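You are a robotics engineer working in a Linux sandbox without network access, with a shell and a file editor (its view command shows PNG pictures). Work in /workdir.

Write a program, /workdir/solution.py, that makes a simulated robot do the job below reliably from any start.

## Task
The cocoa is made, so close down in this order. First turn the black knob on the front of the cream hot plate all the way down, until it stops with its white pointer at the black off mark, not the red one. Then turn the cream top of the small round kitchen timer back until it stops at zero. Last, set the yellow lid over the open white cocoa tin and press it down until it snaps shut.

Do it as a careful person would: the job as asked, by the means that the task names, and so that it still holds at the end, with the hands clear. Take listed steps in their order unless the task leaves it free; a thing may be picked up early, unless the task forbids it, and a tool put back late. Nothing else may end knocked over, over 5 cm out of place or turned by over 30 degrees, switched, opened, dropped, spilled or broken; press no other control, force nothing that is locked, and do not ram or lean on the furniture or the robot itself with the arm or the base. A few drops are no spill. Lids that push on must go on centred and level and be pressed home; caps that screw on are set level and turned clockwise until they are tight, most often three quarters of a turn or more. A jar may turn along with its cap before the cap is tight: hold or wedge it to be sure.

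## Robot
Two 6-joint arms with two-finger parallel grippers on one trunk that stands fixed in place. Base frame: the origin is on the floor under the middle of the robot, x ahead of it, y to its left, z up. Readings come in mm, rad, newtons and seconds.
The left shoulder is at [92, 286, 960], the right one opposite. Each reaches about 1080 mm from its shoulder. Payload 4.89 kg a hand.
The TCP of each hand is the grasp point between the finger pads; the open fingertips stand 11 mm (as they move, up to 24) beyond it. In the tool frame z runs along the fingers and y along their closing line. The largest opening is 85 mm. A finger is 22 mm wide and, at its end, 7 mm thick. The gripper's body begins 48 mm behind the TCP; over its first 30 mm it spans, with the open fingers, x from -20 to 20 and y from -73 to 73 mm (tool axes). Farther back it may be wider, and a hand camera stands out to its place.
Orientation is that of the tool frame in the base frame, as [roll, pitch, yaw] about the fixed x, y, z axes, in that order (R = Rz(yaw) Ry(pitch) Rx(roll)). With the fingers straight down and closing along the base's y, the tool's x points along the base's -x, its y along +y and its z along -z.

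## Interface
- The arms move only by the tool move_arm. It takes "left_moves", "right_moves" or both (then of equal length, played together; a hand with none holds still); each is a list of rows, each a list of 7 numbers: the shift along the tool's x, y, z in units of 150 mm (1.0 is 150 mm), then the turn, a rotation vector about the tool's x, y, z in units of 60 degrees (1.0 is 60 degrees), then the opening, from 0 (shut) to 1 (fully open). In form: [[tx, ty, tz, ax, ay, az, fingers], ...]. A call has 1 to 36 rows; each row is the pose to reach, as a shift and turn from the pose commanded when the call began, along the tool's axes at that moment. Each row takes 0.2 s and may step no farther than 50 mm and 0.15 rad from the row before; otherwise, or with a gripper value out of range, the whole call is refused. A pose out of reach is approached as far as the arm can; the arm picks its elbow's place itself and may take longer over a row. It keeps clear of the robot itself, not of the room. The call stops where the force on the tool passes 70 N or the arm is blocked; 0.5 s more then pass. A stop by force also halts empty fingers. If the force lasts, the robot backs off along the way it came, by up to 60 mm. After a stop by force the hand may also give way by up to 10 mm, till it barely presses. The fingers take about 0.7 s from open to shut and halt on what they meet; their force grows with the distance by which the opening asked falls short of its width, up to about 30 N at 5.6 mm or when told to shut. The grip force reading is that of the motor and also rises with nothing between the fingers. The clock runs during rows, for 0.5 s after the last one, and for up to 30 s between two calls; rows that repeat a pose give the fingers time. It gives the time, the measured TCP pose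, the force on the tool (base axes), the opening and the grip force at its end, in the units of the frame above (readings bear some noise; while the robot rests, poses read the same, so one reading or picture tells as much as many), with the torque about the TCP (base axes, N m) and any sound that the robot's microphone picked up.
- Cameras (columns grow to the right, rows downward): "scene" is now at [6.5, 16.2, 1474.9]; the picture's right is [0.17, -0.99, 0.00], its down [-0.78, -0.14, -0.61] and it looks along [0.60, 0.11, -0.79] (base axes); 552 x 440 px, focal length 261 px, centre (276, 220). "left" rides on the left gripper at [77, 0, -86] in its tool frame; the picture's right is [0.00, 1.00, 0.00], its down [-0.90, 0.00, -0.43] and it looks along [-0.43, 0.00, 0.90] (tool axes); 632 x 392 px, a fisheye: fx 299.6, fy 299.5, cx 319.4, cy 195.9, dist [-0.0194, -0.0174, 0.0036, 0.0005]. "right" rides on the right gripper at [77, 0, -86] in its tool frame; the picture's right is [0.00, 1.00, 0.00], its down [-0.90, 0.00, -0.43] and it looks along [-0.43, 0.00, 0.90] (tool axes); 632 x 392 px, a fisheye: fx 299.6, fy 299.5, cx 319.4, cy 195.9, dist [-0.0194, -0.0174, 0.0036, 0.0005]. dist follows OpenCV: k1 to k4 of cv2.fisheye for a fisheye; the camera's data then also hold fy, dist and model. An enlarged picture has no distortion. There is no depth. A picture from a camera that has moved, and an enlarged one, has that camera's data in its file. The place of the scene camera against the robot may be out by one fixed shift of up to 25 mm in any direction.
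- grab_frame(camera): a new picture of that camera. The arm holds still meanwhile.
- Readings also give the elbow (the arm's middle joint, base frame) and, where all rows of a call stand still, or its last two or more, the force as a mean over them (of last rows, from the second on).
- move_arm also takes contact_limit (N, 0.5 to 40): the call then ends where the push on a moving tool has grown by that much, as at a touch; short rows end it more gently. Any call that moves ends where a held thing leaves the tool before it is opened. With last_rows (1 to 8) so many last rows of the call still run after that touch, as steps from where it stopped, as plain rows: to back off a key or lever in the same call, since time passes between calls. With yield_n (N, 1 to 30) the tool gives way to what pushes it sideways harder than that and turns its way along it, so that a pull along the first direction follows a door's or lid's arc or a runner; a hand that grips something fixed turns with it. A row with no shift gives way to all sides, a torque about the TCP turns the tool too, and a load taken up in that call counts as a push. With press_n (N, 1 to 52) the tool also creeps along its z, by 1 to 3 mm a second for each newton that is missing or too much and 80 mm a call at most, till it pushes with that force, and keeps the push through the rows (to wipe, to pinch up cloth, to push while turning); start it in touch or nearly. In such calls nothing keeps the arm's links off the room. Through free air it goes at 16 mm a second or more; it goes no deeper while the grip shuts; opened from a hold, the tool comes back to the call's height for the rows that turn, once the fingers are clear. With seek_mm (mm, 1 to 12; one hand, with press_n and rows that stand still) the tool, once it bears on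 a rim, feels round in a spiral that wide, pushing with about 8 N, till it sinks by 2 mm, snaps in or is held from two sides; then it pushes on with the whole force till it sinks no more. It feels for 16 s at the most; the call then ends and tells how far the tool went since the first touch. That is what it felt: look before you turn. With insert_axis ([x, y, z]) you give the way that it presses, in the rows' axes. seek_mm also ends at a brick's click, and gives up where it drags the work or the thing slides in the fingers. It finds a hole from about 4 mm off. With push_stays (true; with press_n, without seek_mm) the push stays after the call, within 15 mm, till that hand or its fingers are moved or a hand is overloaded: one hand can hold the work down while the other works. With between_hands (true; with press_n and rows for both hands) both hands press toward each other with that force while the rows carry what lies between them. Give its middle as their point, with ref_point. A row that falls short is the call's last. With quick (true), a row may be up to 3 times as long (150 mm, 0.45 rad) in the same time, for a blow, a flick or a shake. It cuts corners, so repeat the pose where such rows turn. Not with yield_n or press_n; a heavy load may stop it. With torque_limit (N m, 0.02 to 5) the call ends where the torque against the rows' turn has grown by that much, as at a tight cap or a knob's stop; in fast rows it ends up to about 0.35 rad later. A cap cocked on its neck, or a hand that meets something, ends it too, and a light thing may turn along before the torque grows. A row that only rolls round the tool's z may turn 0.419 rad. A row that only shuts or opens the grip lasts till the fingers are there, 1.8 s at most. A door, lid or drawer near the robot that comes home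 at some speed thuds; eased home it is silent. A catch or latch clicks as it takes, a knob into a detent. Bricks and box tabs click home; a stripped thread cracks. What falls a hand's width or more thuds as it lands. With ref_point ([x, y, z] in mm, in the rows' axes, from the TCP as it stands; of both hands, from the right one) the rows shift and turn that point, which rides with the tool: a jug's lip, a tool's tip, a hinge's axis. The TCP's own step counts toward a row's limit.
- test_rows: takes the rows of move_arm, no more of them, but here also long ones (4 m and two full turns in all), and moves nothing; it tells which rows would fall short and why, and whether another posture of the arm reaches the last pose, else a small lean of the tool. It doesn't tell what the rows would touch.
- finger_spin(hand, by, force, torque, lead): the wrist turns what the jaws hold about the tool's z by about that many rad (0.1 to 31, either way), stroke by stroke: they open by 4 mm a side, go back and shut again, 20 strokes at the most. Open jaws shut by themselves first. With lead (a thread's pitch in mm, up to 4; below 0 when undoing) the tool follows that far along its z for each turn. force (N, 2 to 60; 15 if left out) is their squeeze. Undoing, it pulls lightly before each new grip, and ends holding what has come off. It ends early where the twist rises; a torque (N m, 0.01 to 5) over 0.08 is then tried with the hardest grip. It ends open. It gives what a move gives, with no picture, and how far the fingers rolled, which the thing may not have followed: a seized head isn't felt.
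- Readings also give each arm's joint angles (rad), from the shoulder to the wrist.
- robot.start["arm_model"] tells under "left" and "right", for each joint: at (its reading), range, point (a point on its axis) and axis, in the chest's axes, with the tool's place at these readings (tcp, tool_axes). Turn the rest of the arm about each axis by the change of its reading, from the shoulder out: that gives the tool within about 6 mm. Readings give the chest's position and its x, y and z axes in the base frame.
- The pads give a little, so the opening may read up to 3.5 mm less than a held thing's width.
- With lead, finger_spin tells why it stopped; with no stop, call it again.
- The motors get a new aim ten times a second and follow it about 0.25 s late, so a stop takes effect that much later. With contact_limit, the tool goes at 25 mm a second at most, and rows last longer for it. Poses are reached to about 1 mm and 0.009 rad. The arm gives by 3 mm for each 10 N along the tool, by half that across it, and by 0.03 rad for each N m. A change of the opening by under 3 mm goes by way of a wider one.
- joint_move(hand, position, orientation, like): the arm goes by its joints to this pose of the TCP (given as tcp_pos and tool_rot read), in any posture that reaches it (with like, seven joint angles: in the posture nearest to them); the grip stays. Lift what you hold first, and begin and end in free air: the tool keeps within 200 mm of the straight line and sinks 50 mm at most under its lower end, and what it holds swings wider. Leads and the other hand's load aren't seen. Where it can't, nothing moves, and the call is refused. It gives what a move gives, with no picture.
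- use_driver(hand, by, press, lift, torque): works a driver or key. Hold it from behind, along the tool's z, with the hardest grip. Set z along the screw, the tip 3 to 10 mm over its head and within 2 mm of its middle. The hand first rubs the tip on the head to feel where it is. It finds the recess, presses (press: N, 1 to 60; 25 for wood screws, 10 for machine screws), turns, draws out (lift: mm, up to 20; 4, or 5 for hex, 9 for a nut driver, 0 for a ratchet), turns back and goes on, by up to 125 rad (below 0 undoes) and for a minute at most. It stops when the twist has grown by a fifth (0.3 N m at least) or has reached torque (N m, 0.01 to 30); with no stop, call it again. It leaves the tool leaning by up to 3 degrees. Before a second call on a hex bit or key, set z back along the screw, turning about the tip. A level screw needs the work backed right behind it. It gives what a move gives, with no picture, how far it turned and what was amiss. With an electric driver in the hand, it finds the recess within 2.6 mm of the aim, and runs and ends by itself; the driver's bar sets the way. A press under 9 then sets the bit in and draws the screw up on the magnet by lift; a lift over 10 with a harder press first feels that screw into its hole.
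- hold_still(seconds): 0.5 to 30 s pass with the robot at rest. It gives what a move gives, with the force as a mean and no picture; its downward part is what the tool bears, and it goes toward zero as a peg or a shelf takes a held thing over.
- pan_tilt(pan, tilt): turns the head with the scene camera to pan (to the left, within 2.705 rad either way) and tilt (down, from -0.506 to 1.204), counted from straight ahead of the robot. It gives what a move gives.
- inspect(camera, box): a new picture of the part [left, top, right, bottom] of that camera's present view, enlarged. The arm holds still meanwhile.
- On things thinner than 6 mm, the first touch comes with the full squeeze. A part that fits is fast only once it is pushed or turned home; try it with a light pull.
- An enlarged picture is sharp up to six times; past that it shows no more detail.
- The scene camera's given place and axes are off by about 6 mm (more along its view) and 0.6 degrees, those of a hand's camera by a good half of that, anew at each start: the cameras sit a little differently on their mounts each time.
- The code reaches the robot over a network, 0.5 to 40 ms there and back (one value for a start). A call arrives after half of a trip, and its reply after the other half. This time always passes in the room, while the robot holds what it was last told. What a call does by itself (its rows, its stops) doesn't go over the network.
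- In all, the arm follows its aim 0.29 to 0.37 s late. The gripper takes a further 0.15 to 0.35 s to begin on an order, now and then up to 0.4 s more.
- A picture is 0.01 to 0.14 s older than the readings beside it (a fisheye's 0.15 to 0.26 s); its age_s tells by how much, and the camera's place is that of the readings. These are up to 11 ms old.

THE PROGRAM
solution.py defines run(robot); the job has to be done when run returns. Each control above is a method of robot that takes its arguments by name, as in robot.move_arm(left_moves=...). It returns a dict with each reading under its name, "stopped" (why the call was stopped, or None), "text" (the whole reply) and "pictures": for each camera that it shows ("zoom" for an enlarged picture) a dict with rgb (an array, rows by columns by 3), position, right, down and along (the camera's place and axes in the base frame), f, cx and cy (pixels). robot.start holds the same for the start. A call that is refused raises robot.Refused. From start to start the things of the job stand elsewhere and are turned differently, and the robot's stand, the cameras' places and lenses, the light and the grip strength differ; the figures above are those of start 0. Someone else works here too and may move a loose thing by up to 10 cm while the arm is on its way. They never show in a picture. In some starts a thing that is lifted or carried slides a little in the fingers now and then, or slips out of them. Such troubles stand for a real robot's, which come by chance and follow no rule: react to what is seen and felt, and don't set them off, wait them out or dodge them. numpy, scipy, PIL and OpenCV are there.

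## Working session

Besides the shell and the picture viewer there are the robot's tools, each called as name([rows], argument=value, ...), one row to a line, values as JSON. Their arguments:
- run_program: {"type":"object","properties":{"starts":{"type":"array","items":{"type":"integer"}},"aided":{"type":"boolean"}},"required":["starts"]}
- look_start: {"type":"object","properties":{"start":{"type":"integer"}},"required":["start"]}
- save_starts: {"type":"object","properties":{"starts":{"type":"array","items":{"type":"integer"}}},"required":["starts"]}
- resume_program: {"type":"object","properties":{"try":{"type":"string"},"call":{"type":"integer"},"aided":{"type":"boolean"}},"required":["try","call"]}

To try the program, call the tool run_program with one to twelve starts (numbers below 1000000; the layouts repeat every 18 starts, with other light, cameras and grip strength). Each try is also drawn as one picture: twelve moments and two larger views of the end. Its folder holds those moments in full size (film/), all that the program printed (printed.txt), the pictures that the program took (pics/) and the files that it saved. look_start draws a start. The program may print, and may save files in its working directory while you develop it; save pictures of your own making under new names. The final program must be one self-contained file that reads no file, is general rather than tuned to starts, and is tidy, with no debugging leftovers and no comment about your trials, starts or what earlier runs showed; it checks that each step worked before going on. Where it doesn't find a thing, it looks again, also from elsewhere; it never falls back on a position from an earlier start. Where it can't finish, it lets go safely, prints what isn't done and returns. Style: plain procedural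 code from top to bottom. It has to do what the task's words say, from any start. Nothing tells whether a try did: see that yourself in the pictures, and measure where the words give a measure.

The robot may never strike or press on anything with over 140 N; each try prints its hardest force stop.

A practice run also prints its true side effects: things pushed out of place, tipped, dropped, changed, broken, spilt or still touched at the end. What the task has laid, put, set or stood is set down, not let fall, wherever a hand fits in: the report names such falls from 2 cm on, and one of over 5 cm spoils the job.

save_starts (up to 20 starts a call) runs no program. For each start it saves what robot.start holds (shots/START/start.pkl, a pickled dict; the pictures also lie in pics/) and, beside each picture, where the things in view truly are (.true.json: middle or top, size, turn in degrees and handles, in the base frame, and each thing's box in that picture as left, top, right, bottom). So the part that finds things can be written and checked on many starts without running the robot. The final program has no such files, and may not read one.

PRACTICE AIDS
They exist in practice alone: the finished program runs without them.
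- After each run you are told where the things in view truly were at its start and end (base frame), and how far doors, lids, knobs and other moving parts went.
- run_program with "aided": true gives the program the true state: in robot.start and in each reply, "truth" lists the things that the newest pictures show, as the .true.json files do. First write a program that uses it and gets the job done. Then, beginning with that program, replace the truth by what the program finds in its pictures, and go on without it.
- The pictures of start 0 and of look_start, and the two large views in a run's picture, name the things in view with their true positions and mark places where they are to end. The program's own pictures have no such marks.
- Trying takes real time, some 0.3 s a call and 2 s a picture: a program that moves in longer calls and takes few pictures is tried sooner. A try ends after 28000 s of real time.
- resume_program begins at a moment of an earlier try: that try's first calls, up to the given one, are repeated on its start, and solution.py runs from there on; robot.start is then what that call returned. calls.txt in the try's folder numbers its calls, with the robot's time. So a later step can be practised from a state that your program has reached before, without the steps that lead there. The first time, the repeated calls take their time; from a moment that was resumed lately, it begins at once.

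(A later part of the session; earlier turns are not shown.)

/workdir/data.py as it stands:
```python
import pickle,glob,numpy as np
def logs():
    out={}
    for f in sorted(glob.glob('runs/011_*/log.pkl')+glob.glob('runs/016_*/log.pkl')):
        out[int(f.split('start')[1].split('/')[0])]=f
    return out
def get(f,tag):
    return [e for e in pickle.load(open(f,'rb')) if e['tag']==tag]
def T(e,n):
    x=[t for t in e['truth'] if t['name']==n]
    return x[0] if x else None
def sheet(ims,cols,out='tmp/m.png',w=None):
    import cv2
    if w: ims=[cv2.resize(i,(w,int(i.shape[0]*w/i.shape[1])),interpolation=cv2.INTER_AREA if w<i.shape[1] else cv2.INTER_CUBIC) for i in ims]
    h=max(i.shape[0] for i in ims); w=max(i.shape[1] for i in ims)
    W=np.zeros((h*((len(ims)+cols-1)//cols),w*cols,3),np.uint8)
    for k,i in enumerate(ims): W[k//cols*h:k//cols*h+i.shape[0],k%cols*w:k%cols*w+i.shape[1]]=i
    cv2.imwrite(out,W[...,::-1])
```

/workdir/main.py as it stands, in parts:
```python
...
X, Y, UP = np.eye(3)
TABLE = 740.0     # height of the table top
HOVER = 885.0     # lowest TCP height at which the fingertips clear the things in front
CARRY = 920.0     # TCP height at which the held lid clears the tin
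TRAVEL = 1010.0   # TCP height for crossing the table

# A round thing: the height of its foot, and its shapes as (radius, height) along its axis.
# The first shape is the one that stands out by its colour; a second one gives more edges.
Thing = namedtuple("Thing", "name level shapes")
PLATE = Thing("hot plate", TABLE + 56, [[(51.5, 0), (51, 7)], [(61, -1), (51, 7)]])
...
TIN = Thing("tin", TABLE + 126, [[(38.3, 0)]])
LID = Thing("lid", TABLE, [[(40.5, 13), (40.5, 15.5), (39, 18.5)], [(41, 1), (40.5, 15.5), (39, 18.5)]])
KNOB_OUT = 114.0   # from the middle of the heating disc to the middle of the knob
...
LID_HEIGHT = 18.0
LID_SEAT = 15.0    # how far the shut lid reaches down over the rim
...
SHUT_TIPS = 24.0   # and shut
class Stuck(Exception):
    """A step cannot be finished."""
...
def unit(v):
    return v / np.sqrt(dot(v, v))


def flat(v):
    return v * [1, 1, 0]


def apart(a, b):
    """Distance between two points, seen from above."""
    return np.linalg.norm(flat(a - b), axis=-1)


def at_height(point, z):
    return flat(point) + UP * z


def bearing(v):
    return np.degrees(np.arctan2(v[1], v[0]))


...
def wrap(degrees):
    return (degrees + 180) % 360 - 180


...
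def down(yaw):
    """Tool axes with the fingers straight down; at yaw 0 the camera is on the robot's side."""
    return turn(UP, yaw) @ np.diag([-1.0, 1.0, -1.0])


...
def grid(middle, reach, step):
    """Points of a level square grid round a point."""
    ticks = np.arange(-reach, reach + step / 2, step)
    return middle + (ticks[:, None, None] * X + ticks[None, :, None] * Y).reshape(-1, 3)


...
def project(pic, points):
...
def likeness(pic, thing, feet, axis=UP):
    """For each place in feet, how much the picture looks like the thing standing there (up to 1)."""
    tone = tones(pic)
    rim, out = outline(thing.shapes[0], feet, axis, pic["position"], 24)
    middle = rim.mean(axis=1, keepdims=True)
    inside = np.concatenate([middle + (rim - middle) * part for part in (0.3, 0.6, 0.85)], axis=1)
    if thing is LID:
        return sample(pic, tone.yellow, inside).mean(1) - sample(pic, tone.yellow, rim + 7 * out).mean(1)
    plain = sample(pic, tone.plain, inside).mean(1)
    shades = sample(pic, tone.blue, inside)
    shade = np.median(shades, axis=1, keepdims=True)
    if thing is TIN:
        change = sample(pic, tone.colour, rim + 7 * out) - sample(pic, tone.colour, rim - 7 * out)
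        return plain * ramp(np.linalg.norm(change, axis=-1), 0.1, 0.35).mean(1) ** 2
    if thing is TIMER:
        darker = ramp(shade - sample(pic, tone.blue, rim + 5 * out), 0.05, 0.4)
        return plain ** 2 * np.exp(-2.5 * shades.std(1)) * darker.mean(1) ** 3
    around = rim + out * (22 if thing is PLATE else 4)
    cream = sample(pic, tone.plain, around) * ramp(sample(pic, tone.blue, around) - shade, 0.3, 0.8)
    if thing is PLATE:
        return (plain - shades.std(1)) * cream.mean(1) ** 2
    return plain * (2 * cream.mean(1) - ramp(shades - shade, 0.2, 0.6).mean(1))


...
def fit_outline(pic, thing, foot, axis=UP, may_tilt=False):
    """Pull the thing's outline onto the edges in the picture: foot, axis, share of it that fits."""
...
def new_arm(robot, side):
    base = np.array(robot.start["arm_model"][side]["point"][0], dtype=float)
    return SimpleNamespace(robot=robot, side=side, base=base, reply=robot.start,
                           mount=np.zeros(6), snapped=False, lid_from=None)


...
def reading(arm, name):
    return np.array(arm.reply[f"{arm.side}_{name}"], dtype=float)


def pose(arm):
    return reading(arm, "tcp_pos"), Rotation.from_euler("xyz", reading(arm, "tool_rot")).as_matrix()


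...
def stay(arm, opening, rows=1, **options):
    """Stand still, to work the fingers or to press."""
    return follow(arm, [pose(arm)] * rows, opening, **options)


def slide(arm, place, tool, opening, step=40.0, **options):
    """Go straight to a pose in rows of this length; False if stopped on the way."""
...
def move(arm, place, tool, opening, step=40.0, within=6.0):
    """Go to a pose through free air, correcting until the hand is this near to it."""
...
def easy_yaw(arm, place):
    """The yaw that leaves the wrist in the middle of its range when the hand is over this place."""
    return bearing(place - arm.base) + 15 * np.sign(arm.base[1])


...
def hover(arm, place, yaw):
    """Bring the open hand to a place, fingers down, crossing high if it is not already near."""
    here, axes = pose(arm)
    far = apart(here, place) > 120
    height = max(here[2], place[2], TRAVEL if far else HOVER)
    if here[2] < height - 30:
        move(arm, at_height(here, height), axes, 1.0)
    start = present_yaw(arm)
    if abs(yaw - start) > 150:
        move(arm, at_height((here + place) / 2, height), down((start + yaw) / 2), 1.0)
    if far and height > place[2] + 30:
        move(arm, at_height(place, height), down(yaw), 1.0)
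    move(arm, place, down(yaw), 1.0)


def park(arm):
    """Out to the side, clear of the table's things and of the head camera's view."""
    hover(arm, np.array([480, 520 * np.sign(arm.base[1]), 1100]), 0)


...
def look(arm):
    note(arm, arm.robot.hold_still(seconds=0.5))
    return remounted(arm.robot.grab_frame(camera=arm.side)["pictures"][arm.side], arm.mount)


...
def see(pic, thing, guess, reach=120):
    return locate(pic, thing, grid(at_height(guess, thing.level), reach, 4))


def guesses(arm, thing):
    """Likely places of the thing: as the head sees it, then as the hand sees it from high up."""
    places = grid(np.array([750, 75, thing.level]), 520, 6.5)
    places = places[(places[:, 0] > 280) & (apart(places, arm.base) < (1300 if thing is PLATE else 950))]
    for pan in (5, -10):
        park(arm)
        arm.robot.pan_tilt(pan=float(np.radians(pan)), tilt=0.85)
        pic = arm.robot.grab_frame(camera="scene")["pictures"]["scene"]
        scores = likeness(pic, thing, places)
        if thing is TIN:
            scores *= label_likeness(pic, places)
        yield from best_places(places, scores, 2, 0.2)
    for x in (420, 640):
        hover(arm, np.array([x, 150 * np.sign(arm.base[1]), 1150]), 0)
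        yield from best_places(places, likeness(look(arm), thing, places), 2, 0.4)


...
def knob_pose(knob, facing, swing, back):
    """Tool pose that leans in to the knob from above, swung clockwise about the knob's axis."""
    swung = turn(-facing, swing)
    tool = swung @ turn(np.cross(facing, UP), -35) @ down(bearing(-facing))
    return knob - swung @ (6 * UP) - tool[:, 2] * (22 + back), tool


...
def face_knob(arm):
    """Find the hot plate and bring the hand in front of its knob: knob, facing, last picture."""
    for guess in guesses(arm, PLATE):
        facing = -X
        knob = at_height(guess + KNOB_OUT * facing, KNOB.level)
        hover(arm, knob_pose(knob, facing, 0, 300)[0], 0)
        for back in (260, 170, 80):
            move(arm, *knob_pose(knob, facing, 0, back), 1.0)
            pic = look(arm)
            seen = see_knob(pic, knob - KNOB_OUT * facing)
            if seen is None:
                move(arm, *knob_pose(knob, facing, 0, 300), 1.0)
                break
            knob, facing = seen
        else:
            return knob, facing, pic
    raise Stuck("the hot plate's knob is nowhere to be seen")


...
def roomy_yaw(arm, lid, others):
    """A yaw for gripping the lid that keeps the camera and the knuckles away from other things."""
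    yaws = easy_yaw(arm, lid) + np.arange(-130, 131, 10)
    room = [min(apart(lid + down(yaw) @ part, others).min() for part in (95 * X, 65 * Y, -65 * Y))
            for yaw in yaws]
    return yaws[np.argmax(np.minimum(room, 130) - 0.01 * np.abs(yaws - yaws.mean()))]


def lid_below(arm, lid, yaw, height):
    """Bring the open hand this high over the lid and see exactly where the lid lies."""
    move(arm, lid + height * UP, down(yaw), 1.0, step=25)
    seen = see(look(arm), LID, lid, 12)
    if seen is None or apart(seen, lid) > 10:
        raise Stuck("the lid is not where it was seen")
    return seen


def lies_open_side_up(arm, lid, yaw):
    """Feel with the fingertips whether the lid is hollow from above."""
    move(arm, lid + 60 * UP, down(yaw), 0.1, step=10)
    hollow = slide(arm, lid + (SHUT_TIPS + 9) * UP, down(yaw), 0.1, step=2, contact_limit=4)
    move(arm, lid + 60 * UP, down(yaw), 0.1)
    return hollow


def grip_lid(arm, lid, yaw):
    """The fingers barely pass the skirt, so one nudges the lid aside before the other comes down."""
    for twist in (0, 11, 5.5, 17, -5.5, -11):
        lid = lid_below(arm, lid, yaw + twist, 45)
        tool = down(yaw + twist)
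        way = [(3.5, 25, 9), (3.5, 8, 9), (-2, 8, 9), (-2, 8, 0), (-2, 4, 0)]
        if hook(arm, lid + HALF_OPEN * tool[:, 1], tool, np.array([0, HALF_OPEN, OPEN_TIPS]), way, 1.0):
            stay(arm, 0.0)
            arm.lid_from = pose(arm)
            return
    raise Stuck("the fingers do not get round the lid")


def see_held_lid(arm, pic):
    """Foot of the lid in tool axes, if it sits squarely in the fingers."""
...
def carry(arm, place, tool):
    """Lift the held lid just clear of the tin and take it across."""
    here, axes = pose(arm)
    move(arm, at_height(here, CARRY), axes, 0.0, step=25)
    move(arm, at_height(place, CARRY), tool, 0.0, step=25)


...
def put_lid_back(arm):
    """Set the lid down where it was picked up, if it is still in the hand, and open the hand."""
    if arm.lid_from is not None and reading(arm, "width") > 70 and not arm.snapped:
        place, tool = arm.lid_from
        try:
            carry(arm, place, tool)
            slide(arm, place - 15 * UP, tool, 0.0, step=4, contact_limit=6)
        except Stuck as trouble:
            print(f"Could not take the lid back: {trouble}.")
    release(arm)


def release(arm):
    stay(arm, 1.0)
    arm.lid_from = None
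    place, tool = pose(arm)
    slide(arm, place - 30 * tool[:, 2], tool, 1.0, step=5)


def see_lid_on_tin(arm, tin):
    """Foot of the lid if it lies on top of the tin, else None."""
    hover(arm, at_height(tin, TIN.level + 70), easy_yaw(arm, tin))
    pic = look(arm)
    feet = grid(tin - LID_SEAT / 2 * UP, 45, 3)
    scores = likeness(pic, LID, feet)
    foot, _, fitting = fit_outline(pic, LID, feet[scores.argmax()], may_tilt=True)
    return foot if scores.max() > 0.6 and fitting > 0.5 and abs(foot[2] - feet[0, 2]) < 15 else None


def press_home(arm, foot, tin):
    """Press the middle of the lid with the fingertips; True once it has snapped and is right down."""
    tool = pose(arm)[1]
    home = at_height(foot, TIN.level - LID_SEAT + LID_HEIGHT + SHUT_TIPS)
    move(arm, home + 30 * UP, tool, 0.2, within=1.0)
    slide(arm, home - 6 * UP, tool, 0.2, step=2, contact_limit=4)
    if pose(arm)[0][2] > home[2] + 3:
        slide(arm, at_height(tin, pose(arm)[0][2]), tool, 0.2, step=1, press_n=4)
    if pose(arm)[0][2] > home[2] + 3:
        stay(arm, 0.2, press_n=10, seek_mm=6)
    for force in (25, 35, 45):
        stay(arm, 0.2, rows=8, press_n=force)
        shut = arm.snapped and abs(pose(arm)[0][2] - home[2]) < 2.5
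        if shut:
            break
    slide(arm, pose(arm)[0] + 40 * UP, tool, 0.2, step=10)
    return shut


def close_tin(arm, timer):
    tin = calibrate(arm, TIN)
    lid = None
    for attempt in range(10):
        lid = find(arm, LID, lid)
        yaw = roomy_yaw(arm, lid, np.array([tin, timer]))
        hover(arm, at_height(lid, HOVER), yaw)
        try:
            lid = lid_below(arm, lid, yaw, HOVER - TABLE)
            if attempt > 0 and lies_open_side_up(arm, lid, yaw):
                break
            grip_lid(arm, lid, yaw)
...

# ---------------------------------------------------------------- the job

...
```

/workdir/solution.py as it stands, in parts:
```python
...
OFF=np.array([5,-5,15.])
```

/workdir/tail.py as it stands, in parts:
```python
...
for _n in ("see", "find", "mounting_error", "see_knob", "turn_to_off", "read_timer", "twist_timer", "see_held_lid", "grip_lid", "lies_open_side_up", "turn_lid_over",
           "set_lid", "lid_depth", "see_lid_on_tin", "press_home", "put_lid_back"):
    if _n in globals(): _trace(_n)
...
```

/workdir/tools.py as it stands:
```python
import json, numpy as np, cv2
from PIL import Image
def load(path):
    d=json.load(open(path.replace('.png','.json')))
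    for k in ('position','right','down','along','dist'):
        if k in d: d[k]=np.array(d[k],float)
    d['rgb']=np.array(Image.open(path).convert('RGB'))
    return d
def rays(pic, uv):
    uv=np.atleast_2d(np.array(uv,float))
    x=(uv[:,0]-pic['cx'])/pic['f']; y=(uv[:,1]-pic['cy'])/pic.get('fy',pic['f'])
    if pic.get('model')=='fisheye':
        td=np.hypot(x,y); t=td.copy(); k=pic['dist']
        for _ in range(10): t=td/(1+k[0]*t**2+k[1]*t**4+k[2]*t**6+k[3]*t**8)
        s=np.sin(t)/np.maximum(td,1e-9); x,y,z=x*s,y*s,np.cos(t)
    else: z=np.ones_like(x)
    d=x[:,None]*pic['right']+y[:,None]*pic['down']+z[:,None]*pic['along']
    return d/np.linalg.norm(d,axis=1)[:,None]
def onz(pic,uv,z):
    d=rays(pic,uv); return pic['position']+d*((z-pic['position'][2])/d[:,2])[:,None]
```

resume_program(try="028_start62", call=194)

```text
start 62: the program ran to its end; ended at 400 s after 41 calls; force stops 0; side effects: cocoa tin/cap is still touched; picture: runs/029_start62/film.png
truly, at the start (base frame, mm): dial middle [533.0, -128.0, 788.0], turned to 89.3 degrees (shut 0.0, open 355.0); cocoa tin middle [624.0, 431.0, 803.0], turned -142.0 degrees; kitchen timer middle [533.0, -128.0, 757.0], turned 114.0 degrees; frother whisk middle [725.0, -180.0, 753.0], turned to -0.0 degrees (shut 0.0, open 360.0); frother switch middle [725.0, -60.0, 769.0], slid to 0.0 (shut 0.0, open 8.0); lid middle [570.0, 20.0, 749.0], turned -90.0 degrees; battery milk frother middle [725.0, -49.0, 753.0], turned -90.0 degrees; steel measuring spoon middle [737.0, 167.0, 743.0], turned 75.0 degrees
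truly, at the end (base frame, mm): dial middle [533.0, -129.0, 788.0], turned to 0.0 degrees (shut 0.0, open 355.0); cocoa tin middle [625.0, 432.0, 803.0], turned -140.0 degrees; lid middle [637.0, 436.0, 871.0], turned -21.0 degrees; steel measuring spoon middle [737.0, 167.0, 743.0], turned 75.0 degrees; coffee funnel basket middle [942.0, 604.0, 800.0], turned -33.0 degrees; wooden grounds cup middle [937.0, 601.0, 778.0], turned -70.0 degrees; tall tumbler middle [910.0, 190.0, 798.0], turned -90.0 degrees; striped tea towel middle [984.0, 579.0, 741.0]; coffee bean jar middle [931.0, 708.0, 805.0], turned 8.0 degrees
truly, parts that move: dial turns from 0 (shut) to 355 (open) degrees: 89.3 at the start, 0 to 89.3 on the way, 0 at the end; frother whisk turns from 0 (shut) to 360 (open) degrees: -0 at the start, -0 to -0 on the way, -0 at the end; frother switch slides from 0 (shut) to 8 (open) mm: 0 at the start, 0 to 0 on the way, 0 at the end; hot plate dial turns from -170 (shut) to 0 (open) degrees: -170 at the start, -170 to -170 on the way, -170 at the end; moka pot lid turns from 0 (shut) to 112 (open) degrees: -0 at the start, -0 to -0 on the way, -0 at the end
foot [624.7 427.3 865.3]
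foot [629.7 428.6 863.2]
foot [625.5 432.5 862.7]
```

```bash
cd /workdir && cat $(ls -d runs/* | tail -1)/trace.txt | cut -c1-330
```

```text
  297 see_lid_on_tin(L,[623.6 431.6 866. ]) -> [624.7 427.3 865.3]
  302   follow l n=19 open=0.20 {'contact_limit': 4} -> tcp [622.8 426.1 908.1] miss [-1.9 -1.2 21.1] F [0.1 1.  0.7] M [ 3.  0. -1.] w 16.9 g 0.5 stop=stopped in row 10 (left hand): the force on the tool changed by as much as was asked; the commanded pose now lies on the row's line, as far along as the tool got heard=None
  304   follow l n=6 open=0.20 {'press_n': 4} -> tcp [623.9 431.1 908.3] miss [ 0.3 -0.5  0.2] F [ 0.  -1.7  4.1] M [-7.  7. -1.] w 16.9 g 0.4 stop=None heard=None
  321   follow l n=1 open=0.20 {'press_n': 10, 'seek_mm': 6} -> tcp [627.8 429.7 908. ] miss [ 3.9 -1.4 -0.3] F [-1.7 -0.6  7.4] M [-2. 12.  1.] w 17.4 g 0.5 stop=None heard=None
  323   follow l n=8 open=0.20 {'press_n': 25} -> tcp [628.  429.5 907.1] miss [ 0.2 -0.2 -0.9] F [-7.  -3.8 26.3] M [-6. 37. -5.] w 18.7 g 3.3 stop=None heard=None
  326   follow l n=8 open=0.20 {'press_n': 35} -> tcp [628.  429.4 906.9] miss [ 0.  -0.1 -0.2] F [-7.2 -4.1 34. ] M [-8. 44. -5.] w 19.3 g 5.5 stop=None heard=None
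  328   follow l n=8 open=0.20 {'press_n': 45} -> tcp [628.3 429.9 906.7] miss [ 0.3  0.5 -0.2] F [-7.8 -3.9 45.5] M [-16.  51.  -5.] w 19.9 g 6.8 stop=None heard=None
  330   follow l n=5 open=0.20 {} -> tcp [628.5 431.2 912.7] miss [  0.2   1.3 -34. ] F [-0.1 -0.1 -0.2] M [-3.  1.  1.] w 16.3 g 0.0 stop=stopped in row 5 (left hand): the held thing left the tool; the commanded pose is now the measured one heard=None
  330 press_home(L,[624.7 427.3 865.3],[623.6 431.6 866. ]) -> False
  332 see_lid_on_tin(L,[623.6 431.6 866. ]) -> [629.7 428.6 863.2]
  337   follow l n=19 open=0.20 {'contact_limit': 4} -> tcp [630.1 427.7 908.3] miss [ 0.4 -0.9 21.3] F [-1.2 -0.2  1. ] M [2. 3. 1.] w 16.9 g 0.4 stop=stopped in row 10 (left hand): the force on the tool changed by as much as was asked; the commanded pose now lies on the row's line, as far along as the tool got heard=None
  340   follow l n=8 open=0.20 {'press_n': 4} -> tcp [624.4 430.6 908.3] miss [ 0.8 -1.   0. ] F [ 1.7 -1.   5.6] M [-7. -7.  2.] w 16.8 g 0.0 stop=None heard=None
  357   follow l n=1 open=0.20 {'press_n': 10, 'seek_mm': 6} -> tcp [621.9 434.9 908.1] miss [-2.5  4.3 -0.2] F [ 0.9 -1.6  7.3] M [-8. -3.  3.] w 17.5 g 1.2 stop=None heard=None
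  360   follow l n=8 open=0.20 {'press_n': 25} -> tcp [623.7 434.4 907.1] miss [ 1.8 -0.5 -1. ] F [ 2.9 -6.7 26.5] M [-28.  18.   8.] w 18.7 g 4.9 stop=None heard=None
  362   follow l n=8 open=0.20 {'press_n': 35} -> tcp [624.  434.6 906.9] miss [ 0.3  0.2 -0.2] F [ 0.9 -4.9 35.4] M [-33.  33.  -2.] w 18.7 g 5.1 stop=None heard=None
  364   follow l n=8 open=0.20 {'press_n': 45} -> tcp [624.  434.6 906.7] miss [ 0.   0.  -0.2] F [ 1.4 -3.1 43.9] M [-31.  43.  -4.] w 19.1 g 6.0 stop=None heard=None
  366   follow l n=5 open=0.20 {} -> tcp [621.5 435.2 913.6] miss [ -2.5   0.6 -33.1] F [-0.3  0.3 -0.8] M [-3.  1.  0.] w 16.1 g 0.0 stop=stopped in row 5 (left hand): the held thing left the tool; the commanded pose is now the measured one heard=None
  366 press_home(L,[629.7 428.6 863.2],[623.6 431.6 866. ]) -> False
  368 see_lid_on_tin(L,[623.6 431.6 866. ]) -> [625.5 432.5 862.7]
  373   follow l n=19 open=0.20 {'contact_limit': 4} -> tcp [626.4 431.4 909.2] miss [ 0.9 -1.1 22.2] F [0.2 0.3 1. ] M [0. 4. 0.] w 16.6 g 0.5 stop=stopped in row 11 (left hand): the force on the tool changed by as much as was asked; the commanded pose now lies on the row's line, as far along as the tool got heard=None
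  374   follow l n=3 open=0.20 {'press_n': 4} -> tcp [622.6 431.6 908.6] miss [-1.   0.  -0.6] F [-0.8 -2.   2.1] M [-7.  0. -6.] w 16.6 g 0.0 stop=None heard=None
  391   follow l n=1 open=0.20 {'press_n': 10, 'seek_mm': 6} -> tcp [626.7 434.8 908.4] miss [ 4.1  3.2 -0.2] F [-2.2 -0.9  6.8] M [-9. 13.  1.] w 16.7 g 0.9 stop=None heard=None
  394   follow l n=8 open=0.20 {'press_n': 25} -> tcp [626.3 434.7 907.2] miss [-0.4 -0.1 -1.2] F [-6.7 -3.2 25.9] M [-12.  41.   3.] w 18.1 g 2.7 stop=None heard=None
  396   follow l n=8 open=0.20 {'press_n': 35} -> tcp [627.3 434.6 907.2] miss [ 1.  -0.1  0. ] F [-5.6 -1.2 35.1] M [-14.  47.  -2.] w 18.1 g 2.7 stop=None heard=None
  398   follow l n=8 open=0.20 {'press_n': 45} -> tcp [627.7 434.7 906.9] miss [ 0.4  0.1 -0.3] F [-7.8 -1.3 44.9] M [-14.  58.  -5.] w 19.3 g 5.4 stop=None heard=None
  400   follow l n=5 open=0.20 {} -> tcp [627.  435.  913.2] miss [ -0.7   0.3 -33.7] F [ 0.8  1.3 -0.2] M [-6.  5.  0.] w 16.9 g 0.1 stop=stopped in row 5 (left hand): the held thing left the tool; the commanded pose is now the measured one heard=None
  400 press_home(L,[625.5 432.5 862.7],[623.6 431.6 866. ]) -> False
```

```bash
cd /workdir && python - <<'E'
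s=open('main.py').read()
def rep(a,b,n=1):
    global s
    assert s.count(a)==n,(a,s.count(a))
    s=s.replace(a,b)
s=s.replace("thing is LID","thing.name == LID.name")
rep("mount=np.zeros(6), snapped=False, lid_from=None)","mount=np.zeros(6), snapped=False, has_lid=False, lid_place=None)")
rep('''    seen = see(look(arm), LID, lid, 12)
''','''    seen = see(look(arm), LID._replace(level=lid[2]), lid, 12)
''')
rep('''            arm.lid_from = pose(arm)
''','''            arm.has_lid = True
''')
rep('''    """Set the lid down where it was picked up, if it is still in the hand, and open the hand."""
    if arm.lid_from is not None and reading(arm, "width") > 70 and not arm.snapped:
        place, tool = arm.lid_from
        try:
            carry(arm, place, tool)
            slide(arm, place - 15 * UP, tool, 0.0, step=4, contact_limit=6)
''','''    """Set the lid down where it lay on the table, if it is still in the hand, and open the hand."""
    if arm.has_lid and reading(arm, "width") > 70 and not arm.snapped:
        place, tool = arm.lid_place
        try:
            carry(arm, place, tool)
            slide(arm, place, tool, 0.0, step=4, contact_limit=6)
''')
rep("    arm.lid_from = None\n","    arm.has_lid = False\n")
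i=s.index("def see_lid_on_tin"); j=s.index("# ---------------------------------------------------------------- the job")
s=s[:i]+'''def see_lid_on_tin(arm, tin):
    """Foot of the lid if it lies on top of the tin, else None."""
    hover(arm, at_height(tin, TIN.level + 70), easy_yaw(arm, tin))
    pic = look(arm)
    foot = see(pic, LID._replace(level=TIN.level - LID_SEAT / 2), tin, 45)
    return None if foot is None else fit_outline(pic, LID, foot)[0]


def press_home(arm, lid):
    """Press the middle of the lid with the fingertips until it has snapped; False if it is askew."""
    tool = pose(arm)[1]
    home = at_height(lid, TIN.level - LID_SEAT + LID_HEIGHT + SHUT_TIPS)
    move(arm, home + 30 * UP, tool, 0.2, within=1.0)
    slide(arm, home - 6 * UP, tool, 0.2, step=2, contact_limit=4)
    for force in (25, 35, 45):
        stay(arm, 0.2, rows=8, press_n=force)
        askew = pose(arm)[0][2] > home[2] + 3
        if askew or arm.snapped:
            break
    slide(arm, home + 50 * UP, tool, 0.2, step=10)
    if not (askew or arm.snapped):
        raise Stuck("the lid is down on the tin but was not heard to snap")
    return not askew


def close_tin(arm, timer):
    tin = calibrate(arm, TIN)
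    lid = on_tin = None
    for attempt in range(10):
        if on_tin is None:
            tin = find(arm, TIN, tin) if attempt else tin
            lid = find(arm, LID, lid)
            yaw = roomy_yaw(arm, lid, np.array([tin, timer]))
            hover(arm, at_height(lid, HOVER), yaw)
            arm.lid_place = lid, down(yaw)
        try:
            if on_tin is None:
                lid = lid_below(arm, lid, yaw, HOVER - TABLE)
                if attempt and lies_open_side_up(arm, lid, yaw):
                    break
                grip_lid(arm, lid, yaw)
            else:
                grip_lid(arm, on_tin, easy_yaw(arm, tin))
            tin = set_lid(arm, tin)
            release(arm)
        except Stuck as trouble:
            print(f"Trying again because {trouble}.")
            put_lid_back(arm)
        on_tin = see_lid_on_tin(arm, tin)
        if on_tin is not None and press_home(arm, on_tin):
            return
    raise Stuck("the lid could not be set on the tin")


'''+s[j:]
open('main.py','w').write(s)
E
cat > tmp/askew.py <<'E'

def run(robot):
    global calibrate, set_lid, find, grip_lid, lid_below, hover
    robot.start.setdefault("arm_model", {"left": {"point": [[60, 420, 0]]}})
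    arm = new_arm(robot, "left")
    arm.mount = np.array([2.26173787698472, 3.6319443554578044, -0.06414982360692605, -0.0036533307955483726, 0.0015753679241803376, 0.0005316842321377437])
    tin = np.array([623.6, 431.6, 866.])
    saved = calibrate, set_lid, find, grip_lid, lid_below, hover
    def fake_set(arm, tin):
        global calibrate, set_lid, find, grip_lid, lid_below, hover
        calibrate, set_lid, find, grip_lid, lid_below, hover = saved
        move(arm, tin + OFF + 15 * UP, pose(arm)[1], 0.0, step=15, within=1)
        stay(arm, 1.0, rows=3)
        raise Stuck("test drop")
    calibrate = lambda a, t: tin
    find = lambda a, t, l: np.array([570., 20, 740])
    hover = grip_lid = lambda *a: None
    lid_below = lambda a, l, y, h: l
    set_lid = fake_set
    close_tin(arm, np.array([533, -129, 740.]))
    print("shut")
    park(arm)
E
(cat main.py tail.py tmp/askew.py; echo "OFF=np.array([5,-5,15.])") > solution.py
```

```text
(no output)
```

resume_program(try="028_start62", call=194)

```text
start 62: the program crashed; ended at 310 s after 20 calls; force stops 0; side effects: none; picture: runs/030_start62/film.png
truly, at the start (base frame, mm): dial middle [533.0, -128.0, 788.0], turned to 89.3 degrees (shut 0.0, open 355.0); cocoa tin middle [624.0, 431.0, 803.0], turned -142.0 degrees; kitchen timer middle [533.0, -128.0, 757.0], turned 114.0 degrees; frother whisk middle [725.0, -180.0, 753.0], turned to -0.0 degrees (shut 0.0, open 360.0); frother switch middle [725.0, -60.0, 769.0], slid to 0.0 (shut 0.0, open 8.0); lid middle [570.0, 20.0, 749.0], turned -90.0 degrees; battery milk frother middle [725.0, -49.0, 753.0], turned -90.0 degrees; steel measuring spoon middle [737.0, 167.0, 743.0], turned 75.0 degrees
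truly, at the end (base frame, mm): dial middle [533.0, -129.0, 788.0], turned to 0.0 degrees (shut 0.0, open 355.0); cocoa tin middle [624.0, 431.0, 803.0], turned -142.0 degrees; espresso cup middle [880.0, 80.0, 768.0], turned -120.0 degrees; tall tumbler middle [910.0, 190.0, 798.0], turned -90.0 degrees; steel milk jug middle [910.0, -50.0, 795.0], turned -130.0 degrees; teaspoon middle [795.0, 60.0, 747.0], turned -80.0 degrees; steel measuring spoon middle [737.0, 167.0, 743.0], turned 75.0 degrees; frother switch middle [725.0, -60.0, 769.0], slid to 0.0 (shut 0.0, open 8.0); measuring jug middle [1080.0, 90.0, 812.0], turned -150.0 degrees; battery milk frother middle [725.0, -49.0, 753.0], turned -90.0 degrees; moka pot lid middle [1060.0, 340.0, 836.0], turned to -0.0 degrees (shut 0.0, open 112.0); lid middle [630.0, 424.0, 871.0], turned -15.0 degrees; lid middle [1220.0, 230.0, 913.0], turned -102.0 degrees; moka pot top middle [1050.0, 323.0, 787.0], turned 60.0 degrees
truly, parts that move: dial turns from 0 (shut) to 355 (open) degrees: 89.3 at the start, 0 to 89.3 on the way, 0 at the end; frother whisk turns from 0 (shut) to 360 (open) degrees: -0 at the start, -0 to -0 on the way, -0 at the end; frother switch slides from 0 (shut) to 8 (open) mm: 0 at the start, 0 to 0 on the way, 0 at the end; moka pot lid turns from 0 (shut) to 112 (open) degrees: -0 at the start, -0 to -0 on the way, -0 at the end
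Trying again because test drop.
Traceback (most recent call last):
  File "solution.py", line 875, in run
    close_tin(arm, np.array([533, -129, 740.]))
    ~~~~~~~~~^^^^^^^^^^^^^^^^^^^^^^^^^^^^^^^^^^
  File "solution.py", line 769, in close_tin
    tin = find(arm, TIN, tin) if attempt else tin
          ~~~~^^^^^^^^^^^^^^^
  File "solution.py", line 838, in g
    r = f(*a, **k)
  File "solution.py", line 415, in find
    foot = look_from_above(guess)
  File "solution.py", line 408, in look_from_above
    hover(arm, at_height(guess, TRAVEL), easy_yaw(arm, guess))
    ~~~~~^^^^^^^^^^^^^^^^^^^^^^^^^^^^^^^^^^^^^^^^^^^^^^^^^^^^^
  File "solution.py", line 360, in hover
    move(arm, at_height(place, height), down(yaw), 1.0)
    ~~~~^^^^^^^^^^^^^^^^^^^^^^^^^^^^^^^^^^^^^^^^^^^^^^^
  File "solution.py", line 335, in move
    raise Stuck(f"the {arm.side} hand could not get to {np.round(place)}")
<run_path>.Stuck: the left hand could not get to [ 854.   75. 1099.]
```

```bash
cd /workdir && cat > tl.sh <<'E'
cat $(ls -d runs/* | tail -1)/trace.txt | sed -e 's/stop=stopped in row/ST/; s/(left hand): the force on the tool.*heard/ heard/; s/(left hand): the held thing left the tool.*heard/ DROP heard/; s/heard=None//; s/stop=None//; s/follow l //; s/see_held_lid(L,pic)/held/; s/contact_limit/cl/; s/  */ /g' | cut -c1-170
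E
bash tl.sh
```

```text
 294 put_lid_back(L) -> None
 296 see(pic,lid,[623.6 431.6 866. ],45) -> None
 296 see_lid_on_tin(L,[623.6 431.6 866. ]) -> None
 299 see(pic,tin,[623.6 431.6 866. ]) -> None
```

```bash
cd /workdir && cat kin.py; python - <<'E'
import pickle,glob
s=pickle.load(open(sorted(glob.glob('shots/*/start.pkl'))[0],'rb'))
import pprint; pprint.pprint(s['arm_model']['left'],width=160)
print({k:v for k,v in s.items() if 'chest' in k})
E
python - <<'E'
from main import *
from tools import load
from data import sheet
import glob
fs=sorted(glob.glob('runs/030_start62/pics/*left.png'))
ims=[]
for f in fs[-2:]:
    p=load(f); u,v=project(p,np.array((630,424,871.))).astype(int)
    ims.append(p['rgb'][max(v-120,0):v+120,u-150:u+150])
    feet = grid(np.array([623.6, 431.6, 858.5]), 45, 4)
    sc=likeness(p,LID,feet); print(sc.max(), feet[sc.argmax()], fit_outline(p,LID,feet[sc.argmax()]), fit_outline(p,LID,feet[sc.argmax()],may_tilt=True))
sheet(ims,2,w=600)
E
```

```text
import pickle, numpy as np
from scipy.spatial.transform import Rotation as Rot
from scipy.optimize import least_squares
st=pickle.load(open('/workdir/shots/0/start.pkl','rb'))
def fk(hand,q):
    m=st['arm_model'][hand]; R=np.eye(3); t=np.zeros(3); pts=[]
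    for i in range(7):
        a=np.array(m['axis'][i]); p=np.array(m['point'][i])
        pts.append(R@p+t)
        Ri=Rot.from_rotvec(a*(q[i]-m['at'][i])).as_matrix()
        t=t+R@(p-Ri@p); R=R@Ri
    off=np.array([0,0,960.])
    return R@np.array(m['tcp'])+t+off, R@np.array(m['tool_axes']).T, np.array(pts)+off
def ik(hand,p,R,q0):
    idx=[0,1,3,4,5,6]
    def f(x):
        q=np.zeros(7); q[idx]=x; P,Q,_=fk(hand,q)
        return np.r_[P-p,200*Rot.from_matrix(Q@R.T).as_rotvec()]
    s=least_squares(f,np.array(q0)[idx]); q=np.zeros(7); q[idx]=s.x
    return q,np.linalg.norm(s.fun)
def down(yaw=0.0):
    return Rot.from_euler('z', yaw).as_matrix() @ np.diag([-1.,1,-1])
{'at': [-0.23038, 0.20909, 0.0, 1.55614, 1.76505, 1.5708, -0.23073],
 'axis': [[0.0, 0.0, -1.0],
          [-0.2284, 0.9736, 0.0],
          [0.0, 0.0, 0.0],
          [-0.2284, 0.9736, 0.0],
          [0.2284, -0.9736, 0.0],
          [0.9736, 0.2284, -0.0001],
          [0.0001, 0.0001, 1.0]],
 'point': [[60.0, 420.0, 0.0],
           [91.5, 285.6, 0.0],
           [91.5, 285.6, 0.0],
           [147.5, 433.3, 415.7],
           [522.0, 521.2, 340.0],
           [551.0, 397.5, 340.0],
           [648.3, 420.4, 240.0]],
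 'range': [[-2.96706, 2.96706], [-1.65806, 1.95477], [0.0, 0.0], [0.03491, 2.86234], [-1.15192, 4.76475], [-2.96706, 2.96706], [-3.05433, 3.05433]],
 'slides': [False, False, False, False, False, False, False],
 'tcp': [648.3, 420.3, 98.0],
 'tool_axes': [[-1.0, 0.0002, 0.0001], [0.0002, 1.0, -0.0001], [-0.0001, -0.0001, -1.0]]}
{'chest position': [0.1, 0.1, 960.1], 'chest axes': [[1.0, -0.0002, 0.0], [0.0002, 1.0, 0.0], [0.0, 0.0, 1.0]]}
0.98616666 [622.6 422.6 858.5] (array([625.75456773, 422.0177102 , 860.73431301]), array([-4.29658374e-07, -1.19265999e-04,  9.99999993e-01]), np.float64(0.40555555555555556)) (array([622.55054133, 423.60897463, 862.46542911]), array([ 0.17984968, -0.26232592,  0.94807131]), np.float64(0.6777777777777778))
0.98744273 [622.6 422.6 858.5] (array([625.18212879, 421.34655571, 855.99981165]), array([-6.16497696e-05, -1.39189075e-04,  9.99999988e-01]), np.float64(0.43333333333333335)) (array([622.64053169, 423.33029693, 864.0705782 ]), array([ 0.1413776 , -0.25331972,  0.95699608]), np.float64(0.7))
```

View /workdir/tmp/m.png

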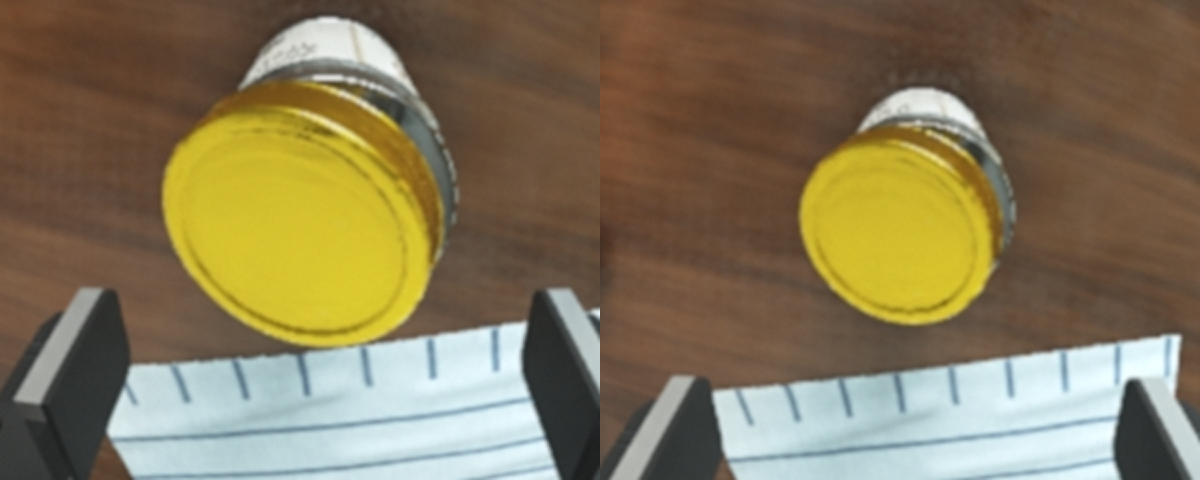

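```bash
cd /workdir && python - <<'E'
s=open('main.py').read()
def rep(a,b,n=1):
    global s
    assert s.count(a)==n,(a,s.count(a))
    s=s.replace(a,b)
s=s.replace("thing.name == LID.name","thing is LID")
rep("snapped=False, has_lid=False, lid_place=None)","snapped=False, lid_from=None)")
rep("LID._replace(level=lid[2])","LID")
rep("            arm.has_lid = True\n","            arm.lid_from = pose(arm)\n")
rep('''    """Set the lid down where it lay on the table, if it is still in the hand, and open the hand."""
    if arm.has_lid and reading(arm, "width") > 70 and not arm.snapped:
        place, tool = arm.lid_place
        try:
            carry(arm, place, tool)
            slide(arm, place, tool, 0.0, step=4, contact_limit=6)
''','''    """Set the lid down where it was picked up, if it is still in the hand, and open the hand."""
    if arm.lid_from is not None and reading(arm, "width") > 70 and not arm.snapped:
        place, tool = arm.lid_from
        try:
            carry(arm, place, tool)
            slide(arm, place - 15 * UP, tool, 0.0, step=4, contact_limit=6)
''')
rep("    arm.has_lid = False\n","    arm.lid_from = None\n")
rep('''    height = max(here[2], place[2], TRAVEL if far else HOVER)
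    if here[2] < height - 30:
        move(arm, at_height(here, height), axes, 1.0)
''','''    height = max(place[2], TRAVEL if far else HOVER)
    if here[2] < min(height, TRAVEL) - 30:
        move(arm, at_height(here, min(height, TRAVEL)), axes, 1.0)
''')
rep('''    places = places[(places[:, 0] > 280) & (apart(places, arm.base) < (1300 if thing is PLATE else 950))]
''','''    ahead = (KNOB_OUT + STAND_OFF) * X if thing is PLATE else 0
    places = places[(places[:, 0] > 280) & (apart(places - ahead, arm.base) < REACH)]
''')
rep('''        hover(arm, knob_pose(knob, facing, 0, 300)[0], 0)
''','''        hover(arm, at_height(knob + STAND_OFF * facing, TRAVEL), 0)
''')
rep('''TRAVEL = 1010.0   # TCP height for crossing the table
''','''TRAVEL = 1010.0   # TCP height for crossing the table
REACH = 840.0     # how far from the arm's base the hand can hover at that height
STAND_OFF = 260.0  # how far in front of the knob the hand starts to lean in
''')
i=s.index("def see_lid_on_tin"); j=s.index("# ---------------------------------------------------------------- the job")
s=s[:i]+'''def see_lid_on_tin(arm, tin):
    """Middle of the lid's top if it lies on the tin, level or not, else None."""
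    hover(arm, at_height(tin, TIN.level + 70), easy_yaw(arm, tin))
    pic = look(arm)
    feet = grid(tin - LID_SEAT / 2 * UP, 45, 3)
    scores = likeness(pic, LID, feet)
    foot, axis, fitting = fit_outline(pic, LID, feet[scores.argmax()], may_tilt=True)
    there = scores.max() > 0.6 and fitting > 0.4 and abs(foot[2] - feet[0, 2]) < 15
    return foot + LID_HEIGHT * axis if there else None


def press_home(arm, top):
    """Press the middle of the lid with the fingertips until it has snapped; False if it is askew."""
    tool = pose(arm)[1]
    home = at_height(top, TIN.level - LID_SEAT + LID_HEIGHT + SHUT_TIPS)
    move(arm, home + 30 * UP, tool, 0.2, within=1.0)
    slide(arm, home - 6 * UP, tool, 0.2, step=2, contact_limit=4)
    for force in (25, 35, 45):
        stay(arm, 0.2, rows=8, press_n=force)
        askew = pose(arm)[0][2] > home[2] + 3
        if askew or arm.snapped:
            break
    slide(arm, home + 50 * UP, tool, 0.2, step=10)
    if not (askew or arm.snapped):
        raise Stuck("the lid is down on the tin but was not heard to snap")
    return not askew


def push_lid_on(arm, top, tin):
    """Push a lid that hangs over one side of the rim back to the middle, so that it drops on."""
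    out = unit(flat(top - tin))
    yaw = easy_yaw(arm, tin)
    tool = down(yaw + wrap(2 * (bearing(out) - yaw)) / 2)
    move(arm, at_height(top + 65 * out, TIN.level + 70), tool, 0.1)
    move(arm, at_height(top + 65 * out, TIN.level + 10), tool, 0.1, step=10)
    slide(arm, at_height(tin + 47 * out, TIN.level + 10), tool, 0.1, step=1, contact_limit=3)
    slide(arm, at_height(top + 65 * out, TIN.level + 20), tool, 0.1, step=10)


def close_tin(arm, timer):
    tin = calibrate(arm, TIN)
    lid = None
    for attempt in range(10):
        lid = find(arm, LID, lid)
        yaw = roomy_yaw(arm, lid, np.array([tin, timer]))
        hover(arm, at_height(lid, HOVER), yaw)
        try:
            lid = lid_below(arm, lid, yaw, HOVER - TABLE)
            if attempt > 0 and lies_open_side_up(arm, lid, yaw):
                break
            grip_lid(arm, lid, yaw)
            tin = set_lid(arm, tin)
            release(arm)
        except Stuck as trouble:
            print(f"Trying again because {trouble}.")
            put_lid_back(arm)
        for push in range(8):
            top = see_lid_on_tin(arm, tin)
            if top is None:
                break
            if push % 2:
                push_lid_on(arm, top, tin)
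            elif press_home(arm, top):
                return
        else:
            raise Stuck("the lid lies askew on the tin")
        tin = find(arm, TIN, tin)
    raise Stuck("the lid could not be set on the tin")


'''+s[j:]
open('main.py','w').write(s)
t=open('tail.py').read().replace('"press_home"','"press_home", "push_lid_on"')
open('tail.py','w').write(t)
E
(cat main.py tail.py tmp/askew.py; echo "OFF=np.array([5,-5,15.])") > solution.py
```

```text
(no output)
```

resume_program(try="028_start62", call=194)

```text
start 62: the program ran to its end; ended at 342 s after 33 calls; force stops 0; side effects: none; picture: runs/031_start62/film.png
truly, at the start (base frame, mm): dial middle [533.0, -128.0, 788.0], turned to 89.3 degrees (shut 0.0, open 355.0); cocoa tin middle [624.0, 431.0, 803.0], turned -142.0 degrees; kitchen timer middle [533.0, -128.0, 757.0], turned 114.0 degrees; frother whisk middle [725.0, -180.0, 753.0], turned to -0.0 degrees (shut 0.0, open 360.0); frother switch middle [725.0, -60.0, 769.0], slid to 0.0 (shut 0.0, open 8.0); lid middle [570.0, 20.0, 749.0], turned -90.0 degrees; battery milk frother middle [725.0, -49.0, 753.0], turned -90.0 degrees; steel measuring spoon middle [737.0, 167.0, 743.0], turned 75.0 degrees
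truly, at the end (base frame, mm): dial middle [533.0, -129.0, 788.0], turned to 0.0 degrees (shut 0.0, open 355.0); cocoa tin middle [622.0, 432.0, 803.0], turned -144.0 degrees; lid middle [622.0, 432.0, 860.0], turned -19.0 degrees
truly, parts that move: dial turns from 0 (shut) to 355 (open) degrees: 89.3 at the start, 0 to 89.3 on the way, 0 at the end; frother whisk turns from 0 (shut) to 360 (open) degrees: -0 at the start, -0 to -0 on the way, -0 at the end; frother switch slides from 0 (shut) to 8 (open) mm: 0 at the start, 0 to 0 on the way, 0 at the end; moka pot lid turns from 0 (shut) to 112 (open) degrees: -0 at the start, -0 to -0 on the way, -0 at the end
Trying again because test drop.
shut
```

```bash
cd /workdir && bash tl.sh
```

```text
 294 put_lid_back(L) -> None
 296 see_lid_on_tin(L,[623.6 431.6 866. ]) -> [627.6 423.2 881.6]
 301 n=19 open=0.20 {'cl': 4} -> tcp [625.8 422.1 910.2] miss [-1.8 -1.1 23.2] F [0.1 0.5 1.5] M [ 2. 4. -1.] w 16.7 g 0.2 ST 10 
 304 n=8 open=0.20 {'press_n': 25} -> tcp [626.6 423.6 901.6] miss [ 0.8 1.5 -8.6] F [ 0.6 3.5 13.8] M [ 0. 14. 1.] w 18.8 g 1.3 
 307 press_home(L,[627.6 423.2 881.6]) -> False
 309 see_lid_on_tin(L,[623.6 431.6 866. ]) -> [629.3 423.7 880.8]
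 320 n=26 open=0.10 {'cl': 3} -> tcp [653.1 393.5 876.5] miss [ 2. -0. 0.5] F [ 0.2 -0.8 0.1] M [-1. -1. 1.] w 8.1 g 0.3 
 322 push_lid_on(L,[629.3 423.7 880.8],[623.6 431.6 866. ]) -> None
 327 see_lid_on_tin(L,[623.6 431.6 866. ]) -> [624.1 430.8 881.8]
 334 n=19 open=0.20 {'cl': 4} -> tcp [624.4 431. 905.9] miss [ 0.3 0.2 18.9] F [ 0.5 0.9 -0.3] M [-1. -2. -3.] w 17.3 g 0.0 ST 12 
 337 n=8 open=0.20 {'press_n': 25} -> tcp [623.6 430.9 892.8] miss [ -0.8 -0.1 -13.1] F [-3.9 -1.3 22.8] M [ 3. 15. -1.] w 17.7 g 1.4 heard=snap
 338 press_home(L,[624.1 430.8 881.8]) -> True
```

```bash
cd /workdir && python - <<'E'
s=open('main.py').read()
a='''        for push in range(8):
            top = see_lid_on_tin(arm, tin)
            if top is None:
                break
            if push % 2:
                push_lid_on(arm, top, tin)
            elif press_home(arm, top):
                return
        else:
            raise Stuck("the lid lies askew on the tin")
        tin = find(arm, TIN, tin)
'''
b='''        if shut_lid(arm, tin):
            return
        tin = find(arm, TIN, tin)
'''
assert a in s
s=s.replace(a,b)
s=s.replace('''def close_tin(arm, timer):''','''def shut_lid(arm, tin):
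    """Get the lid that lies on the tin snapped shut; False if it does not lie there."""
    for _ in range(5):
        top = see_lid_on_tin(arm, tin)
        if top is None:
            return False
        if press_home(arm, top):
            return True
        push_lid_on(arm, top, tin)
    raise Stuck("the lid stays askew on the tin")


def close_tin(arm, timer):''')
open('main.py','w').write(s)
E
(cat main.py tail.py tmp/askew.py; echo "OFF=np.array([-16,4,20.])") > solution.py
```

```text
(no output)
```

resume_program(try="028_start62", call=194)

```text
start 62: the program crashed; ended at 323 s after 30 calls; force stops 0; side effects: none; picture: runs/032_start62/film.png
truly, at the start (base frame, mm): dial middle [533.0, -128.0, 788.0], turned to 89.3 degrees (shut 0.0, open 355.0); cocoa tin middle [624.0, 431.0, 803.0], turned -142.0 degrees; kitchen timer middle [533.0, -128.0, 757.0], turned 114.0 degrees; frother whisk middle [725.0, -180.0, 753.0], turned to -0.0 degrees (shut 0.0, open 360.0); frother switch middle [725.0, -60.0, 769.0], slid to 0.0 (shut 0.0, open 8.0); lid middle [570.0, 20.0, 749.0], turned -90.0 degrees; battery milk frother middle [725.0, -49.0, 753.0], turned -90.0 degrees; steel measuring spoon middle [737.0, 167.0, 743.0], turned 75.0 degrees
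truly, at the end (base frame, mm): dial middle [533.0, -129.0, 788.0], turned to 0.0 degrees (shut 0.0, open 355.0); cocoa tin middle [624.0, 431.0, 803.0], turned -142.0 degrees; lid middle [452.0, 488.0, 749.0], turned 156.0 degrees; steel measuring spoon middle [737.0, 167.0, 743.0], turned 75.0 degrees
truly, parts that move: dial turns from 0 (shut) to 355 (open) degrees: 89.3 at the start, 0 to 89.3 on the way, 0 at the end; frother whisk turns from 0 (shut) to 360 (open) degrees: -0 at the start, -0 to -0 on the way, -0 at the end; frother switch slides from 0 (shut) to 8 (open) mm: 0 at the start, 0 to 0 on the way, 0 at the end; moka pot lid turns from 0 (shut) to 112 (open) degrees: -0 at the start, -0 to -0 on the way, -0 at the end; hot plate dial turns from -170 (shut) to 0 (open) degrees: -170 at the start, -170 to -170 on the way, -170 at the end
Trying again because test drop.
Traceback (most recent call last):
  File "solution.py", line 898, in run
    close_tin(arm, np.array([533, -129, 740.]))
    ~~~~~~~~~^^^^^^^^^^^^^^^^^^^^^^^^^^^^^^^^^^
  File "solution.py", line 813, in close_tin
    raise Stuck("the lid could not be set on the tin")
<run_path>.Stuck: the lid could not be set on the tin
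```

```bash
cd /workdir && bash tl.sh; (cat main.py tail.py tmp/askew.py; echo "OFF=np.array([0,3,5.])") > solution.py
```

```text
 296 put_lid_back(L) -> None
 298 see_lid_on_tin(L,[623.6 431.6 866. ]) -> None
 301 see(pic,tin,[623.6 431.6 866. ]) -> [623.3 431.3 866. ]
 301 find(L,tin,[623.6 431.6 866. ]) -> [623.3 431.3 866. ]
 305 see(pic,lid,[570. 20. 740.]) -> None
 312 see(pic,lid,[431.5 471.5 740. ]) -> [453.6 488.8 740. ]
 312 find(L,lid,[570. 20. 740.]) -> [453.6 488.8 740. ]
 316 see(pic,lid,[453.6 488.8 740. ],12) -> [453.2 489.3 740. ]
 322 n=15 open=0.10 {'cl': 4} -> tcp [453.1 489.6 772.7] miss [-0.1 0.3 -0.3] F [0.2 0.7 0.1] M [ 0. 1. -4.] w 9.0 g 0.1 
 323 lies_open_side_up(L,[453.2 489.3 740. ],24.9) -> True
```

resume_program(try="028_start62", call=194)

```text
start 62: the program crashed; ended at 422 s after 72 calls; force stops 0; side effects: none; picture: runs/033_start62/film.png
truly, at the start (base frame, mm): dial middle [533.0, -128.0, 788.0], turned to 89.3 degrees (shut 0.0, open 355.0); cocoa tin middle [624.0, 431.0, 803.0], turned -142.0 degrees; kitchen timer middle [533.0, -128.0, 757.0], turned 114.0 degrees; frother whisk middle [725.0, -180.0, 753.0], turned to -0.0 degrees (shut 0.0, open 360.0); frother switch middle [725.0, -60.0, 769.0], slid to 0.0 (shut 0.0, open 8.0); lid middle [570.0, 20.0, 749.0], turned -90.0 degrees; battery milk frother middle [725.0, -49.0, 753.0], turned -90.0 degrees; steel measuring spoon middle [737.0, 167.0, 743.0], turned 75.0 degrees
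truly, at the end (base frame, mm): dial middle [533.0, -129.0, 788.0], turned to 0.0 degrees (shut 0.0, open 355.0); cocoa tin middle [625.0, 428.0, 803.0], turned -148.0 degrees; lid middle [625.0, 430.0, 868.0], turned -19.0 degrees; steel measuring spoon middle [737.0, 167.0, 743.0], turned 75.0 degrees; coffee funnel basket middle [942.0, 604.0, 800.0], turned -33.0 degrees; wooden grounds cup middle [937.0, 601.0, 778.0], turned -70.0 degrees; jar lid middle [931.0, 708.0, 863.0], turned 8.0 degrees; coffee bean jar middle [931.0, 708.0, 805.0], turned 8.0 degrees; striped tea towel middle [984.0, 579.0, 741.0]
truly, parts that move: dial turns from 0 (shut) to 355 (open) degrees: 89.3 at the start, 0 to 89.3 on the way, 0 at the end; frother whisk turns from 0 (shut) to 360 (open) degrees: -0 at the start, -0 to -0 on the way, -0 at the end; frother switch slides from 0 (shut) to 8 (open) mm: 0 at the start, 0 to 0 on the way, 0 at the end; moka pot lid turns from 0 (shut) to 112 (open) degrees: -0 at the start, -0 to -0 on the way, -0 at the end
Trying again because test drop.
Traceback (most recent call last):
  File "solution.py", line 898, in run
    close_tin(arm, np.array([533, -129, 740.]))
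    ~~~~~~~~~^^^^^^^^^^^^^^^^^^^^^^^^^^^^^^^^^^
  File "solution.py", line 810, in close_tin
    if shut_lid(arm, tin):
       ~~~~~~~~^^^^^^^^^^
  File "solution.py", line 790, in shut_lid
    raise Stuck("the lid stays askew on the tin")
<run_path>.Stuck: the lid stays askew on the tin
```

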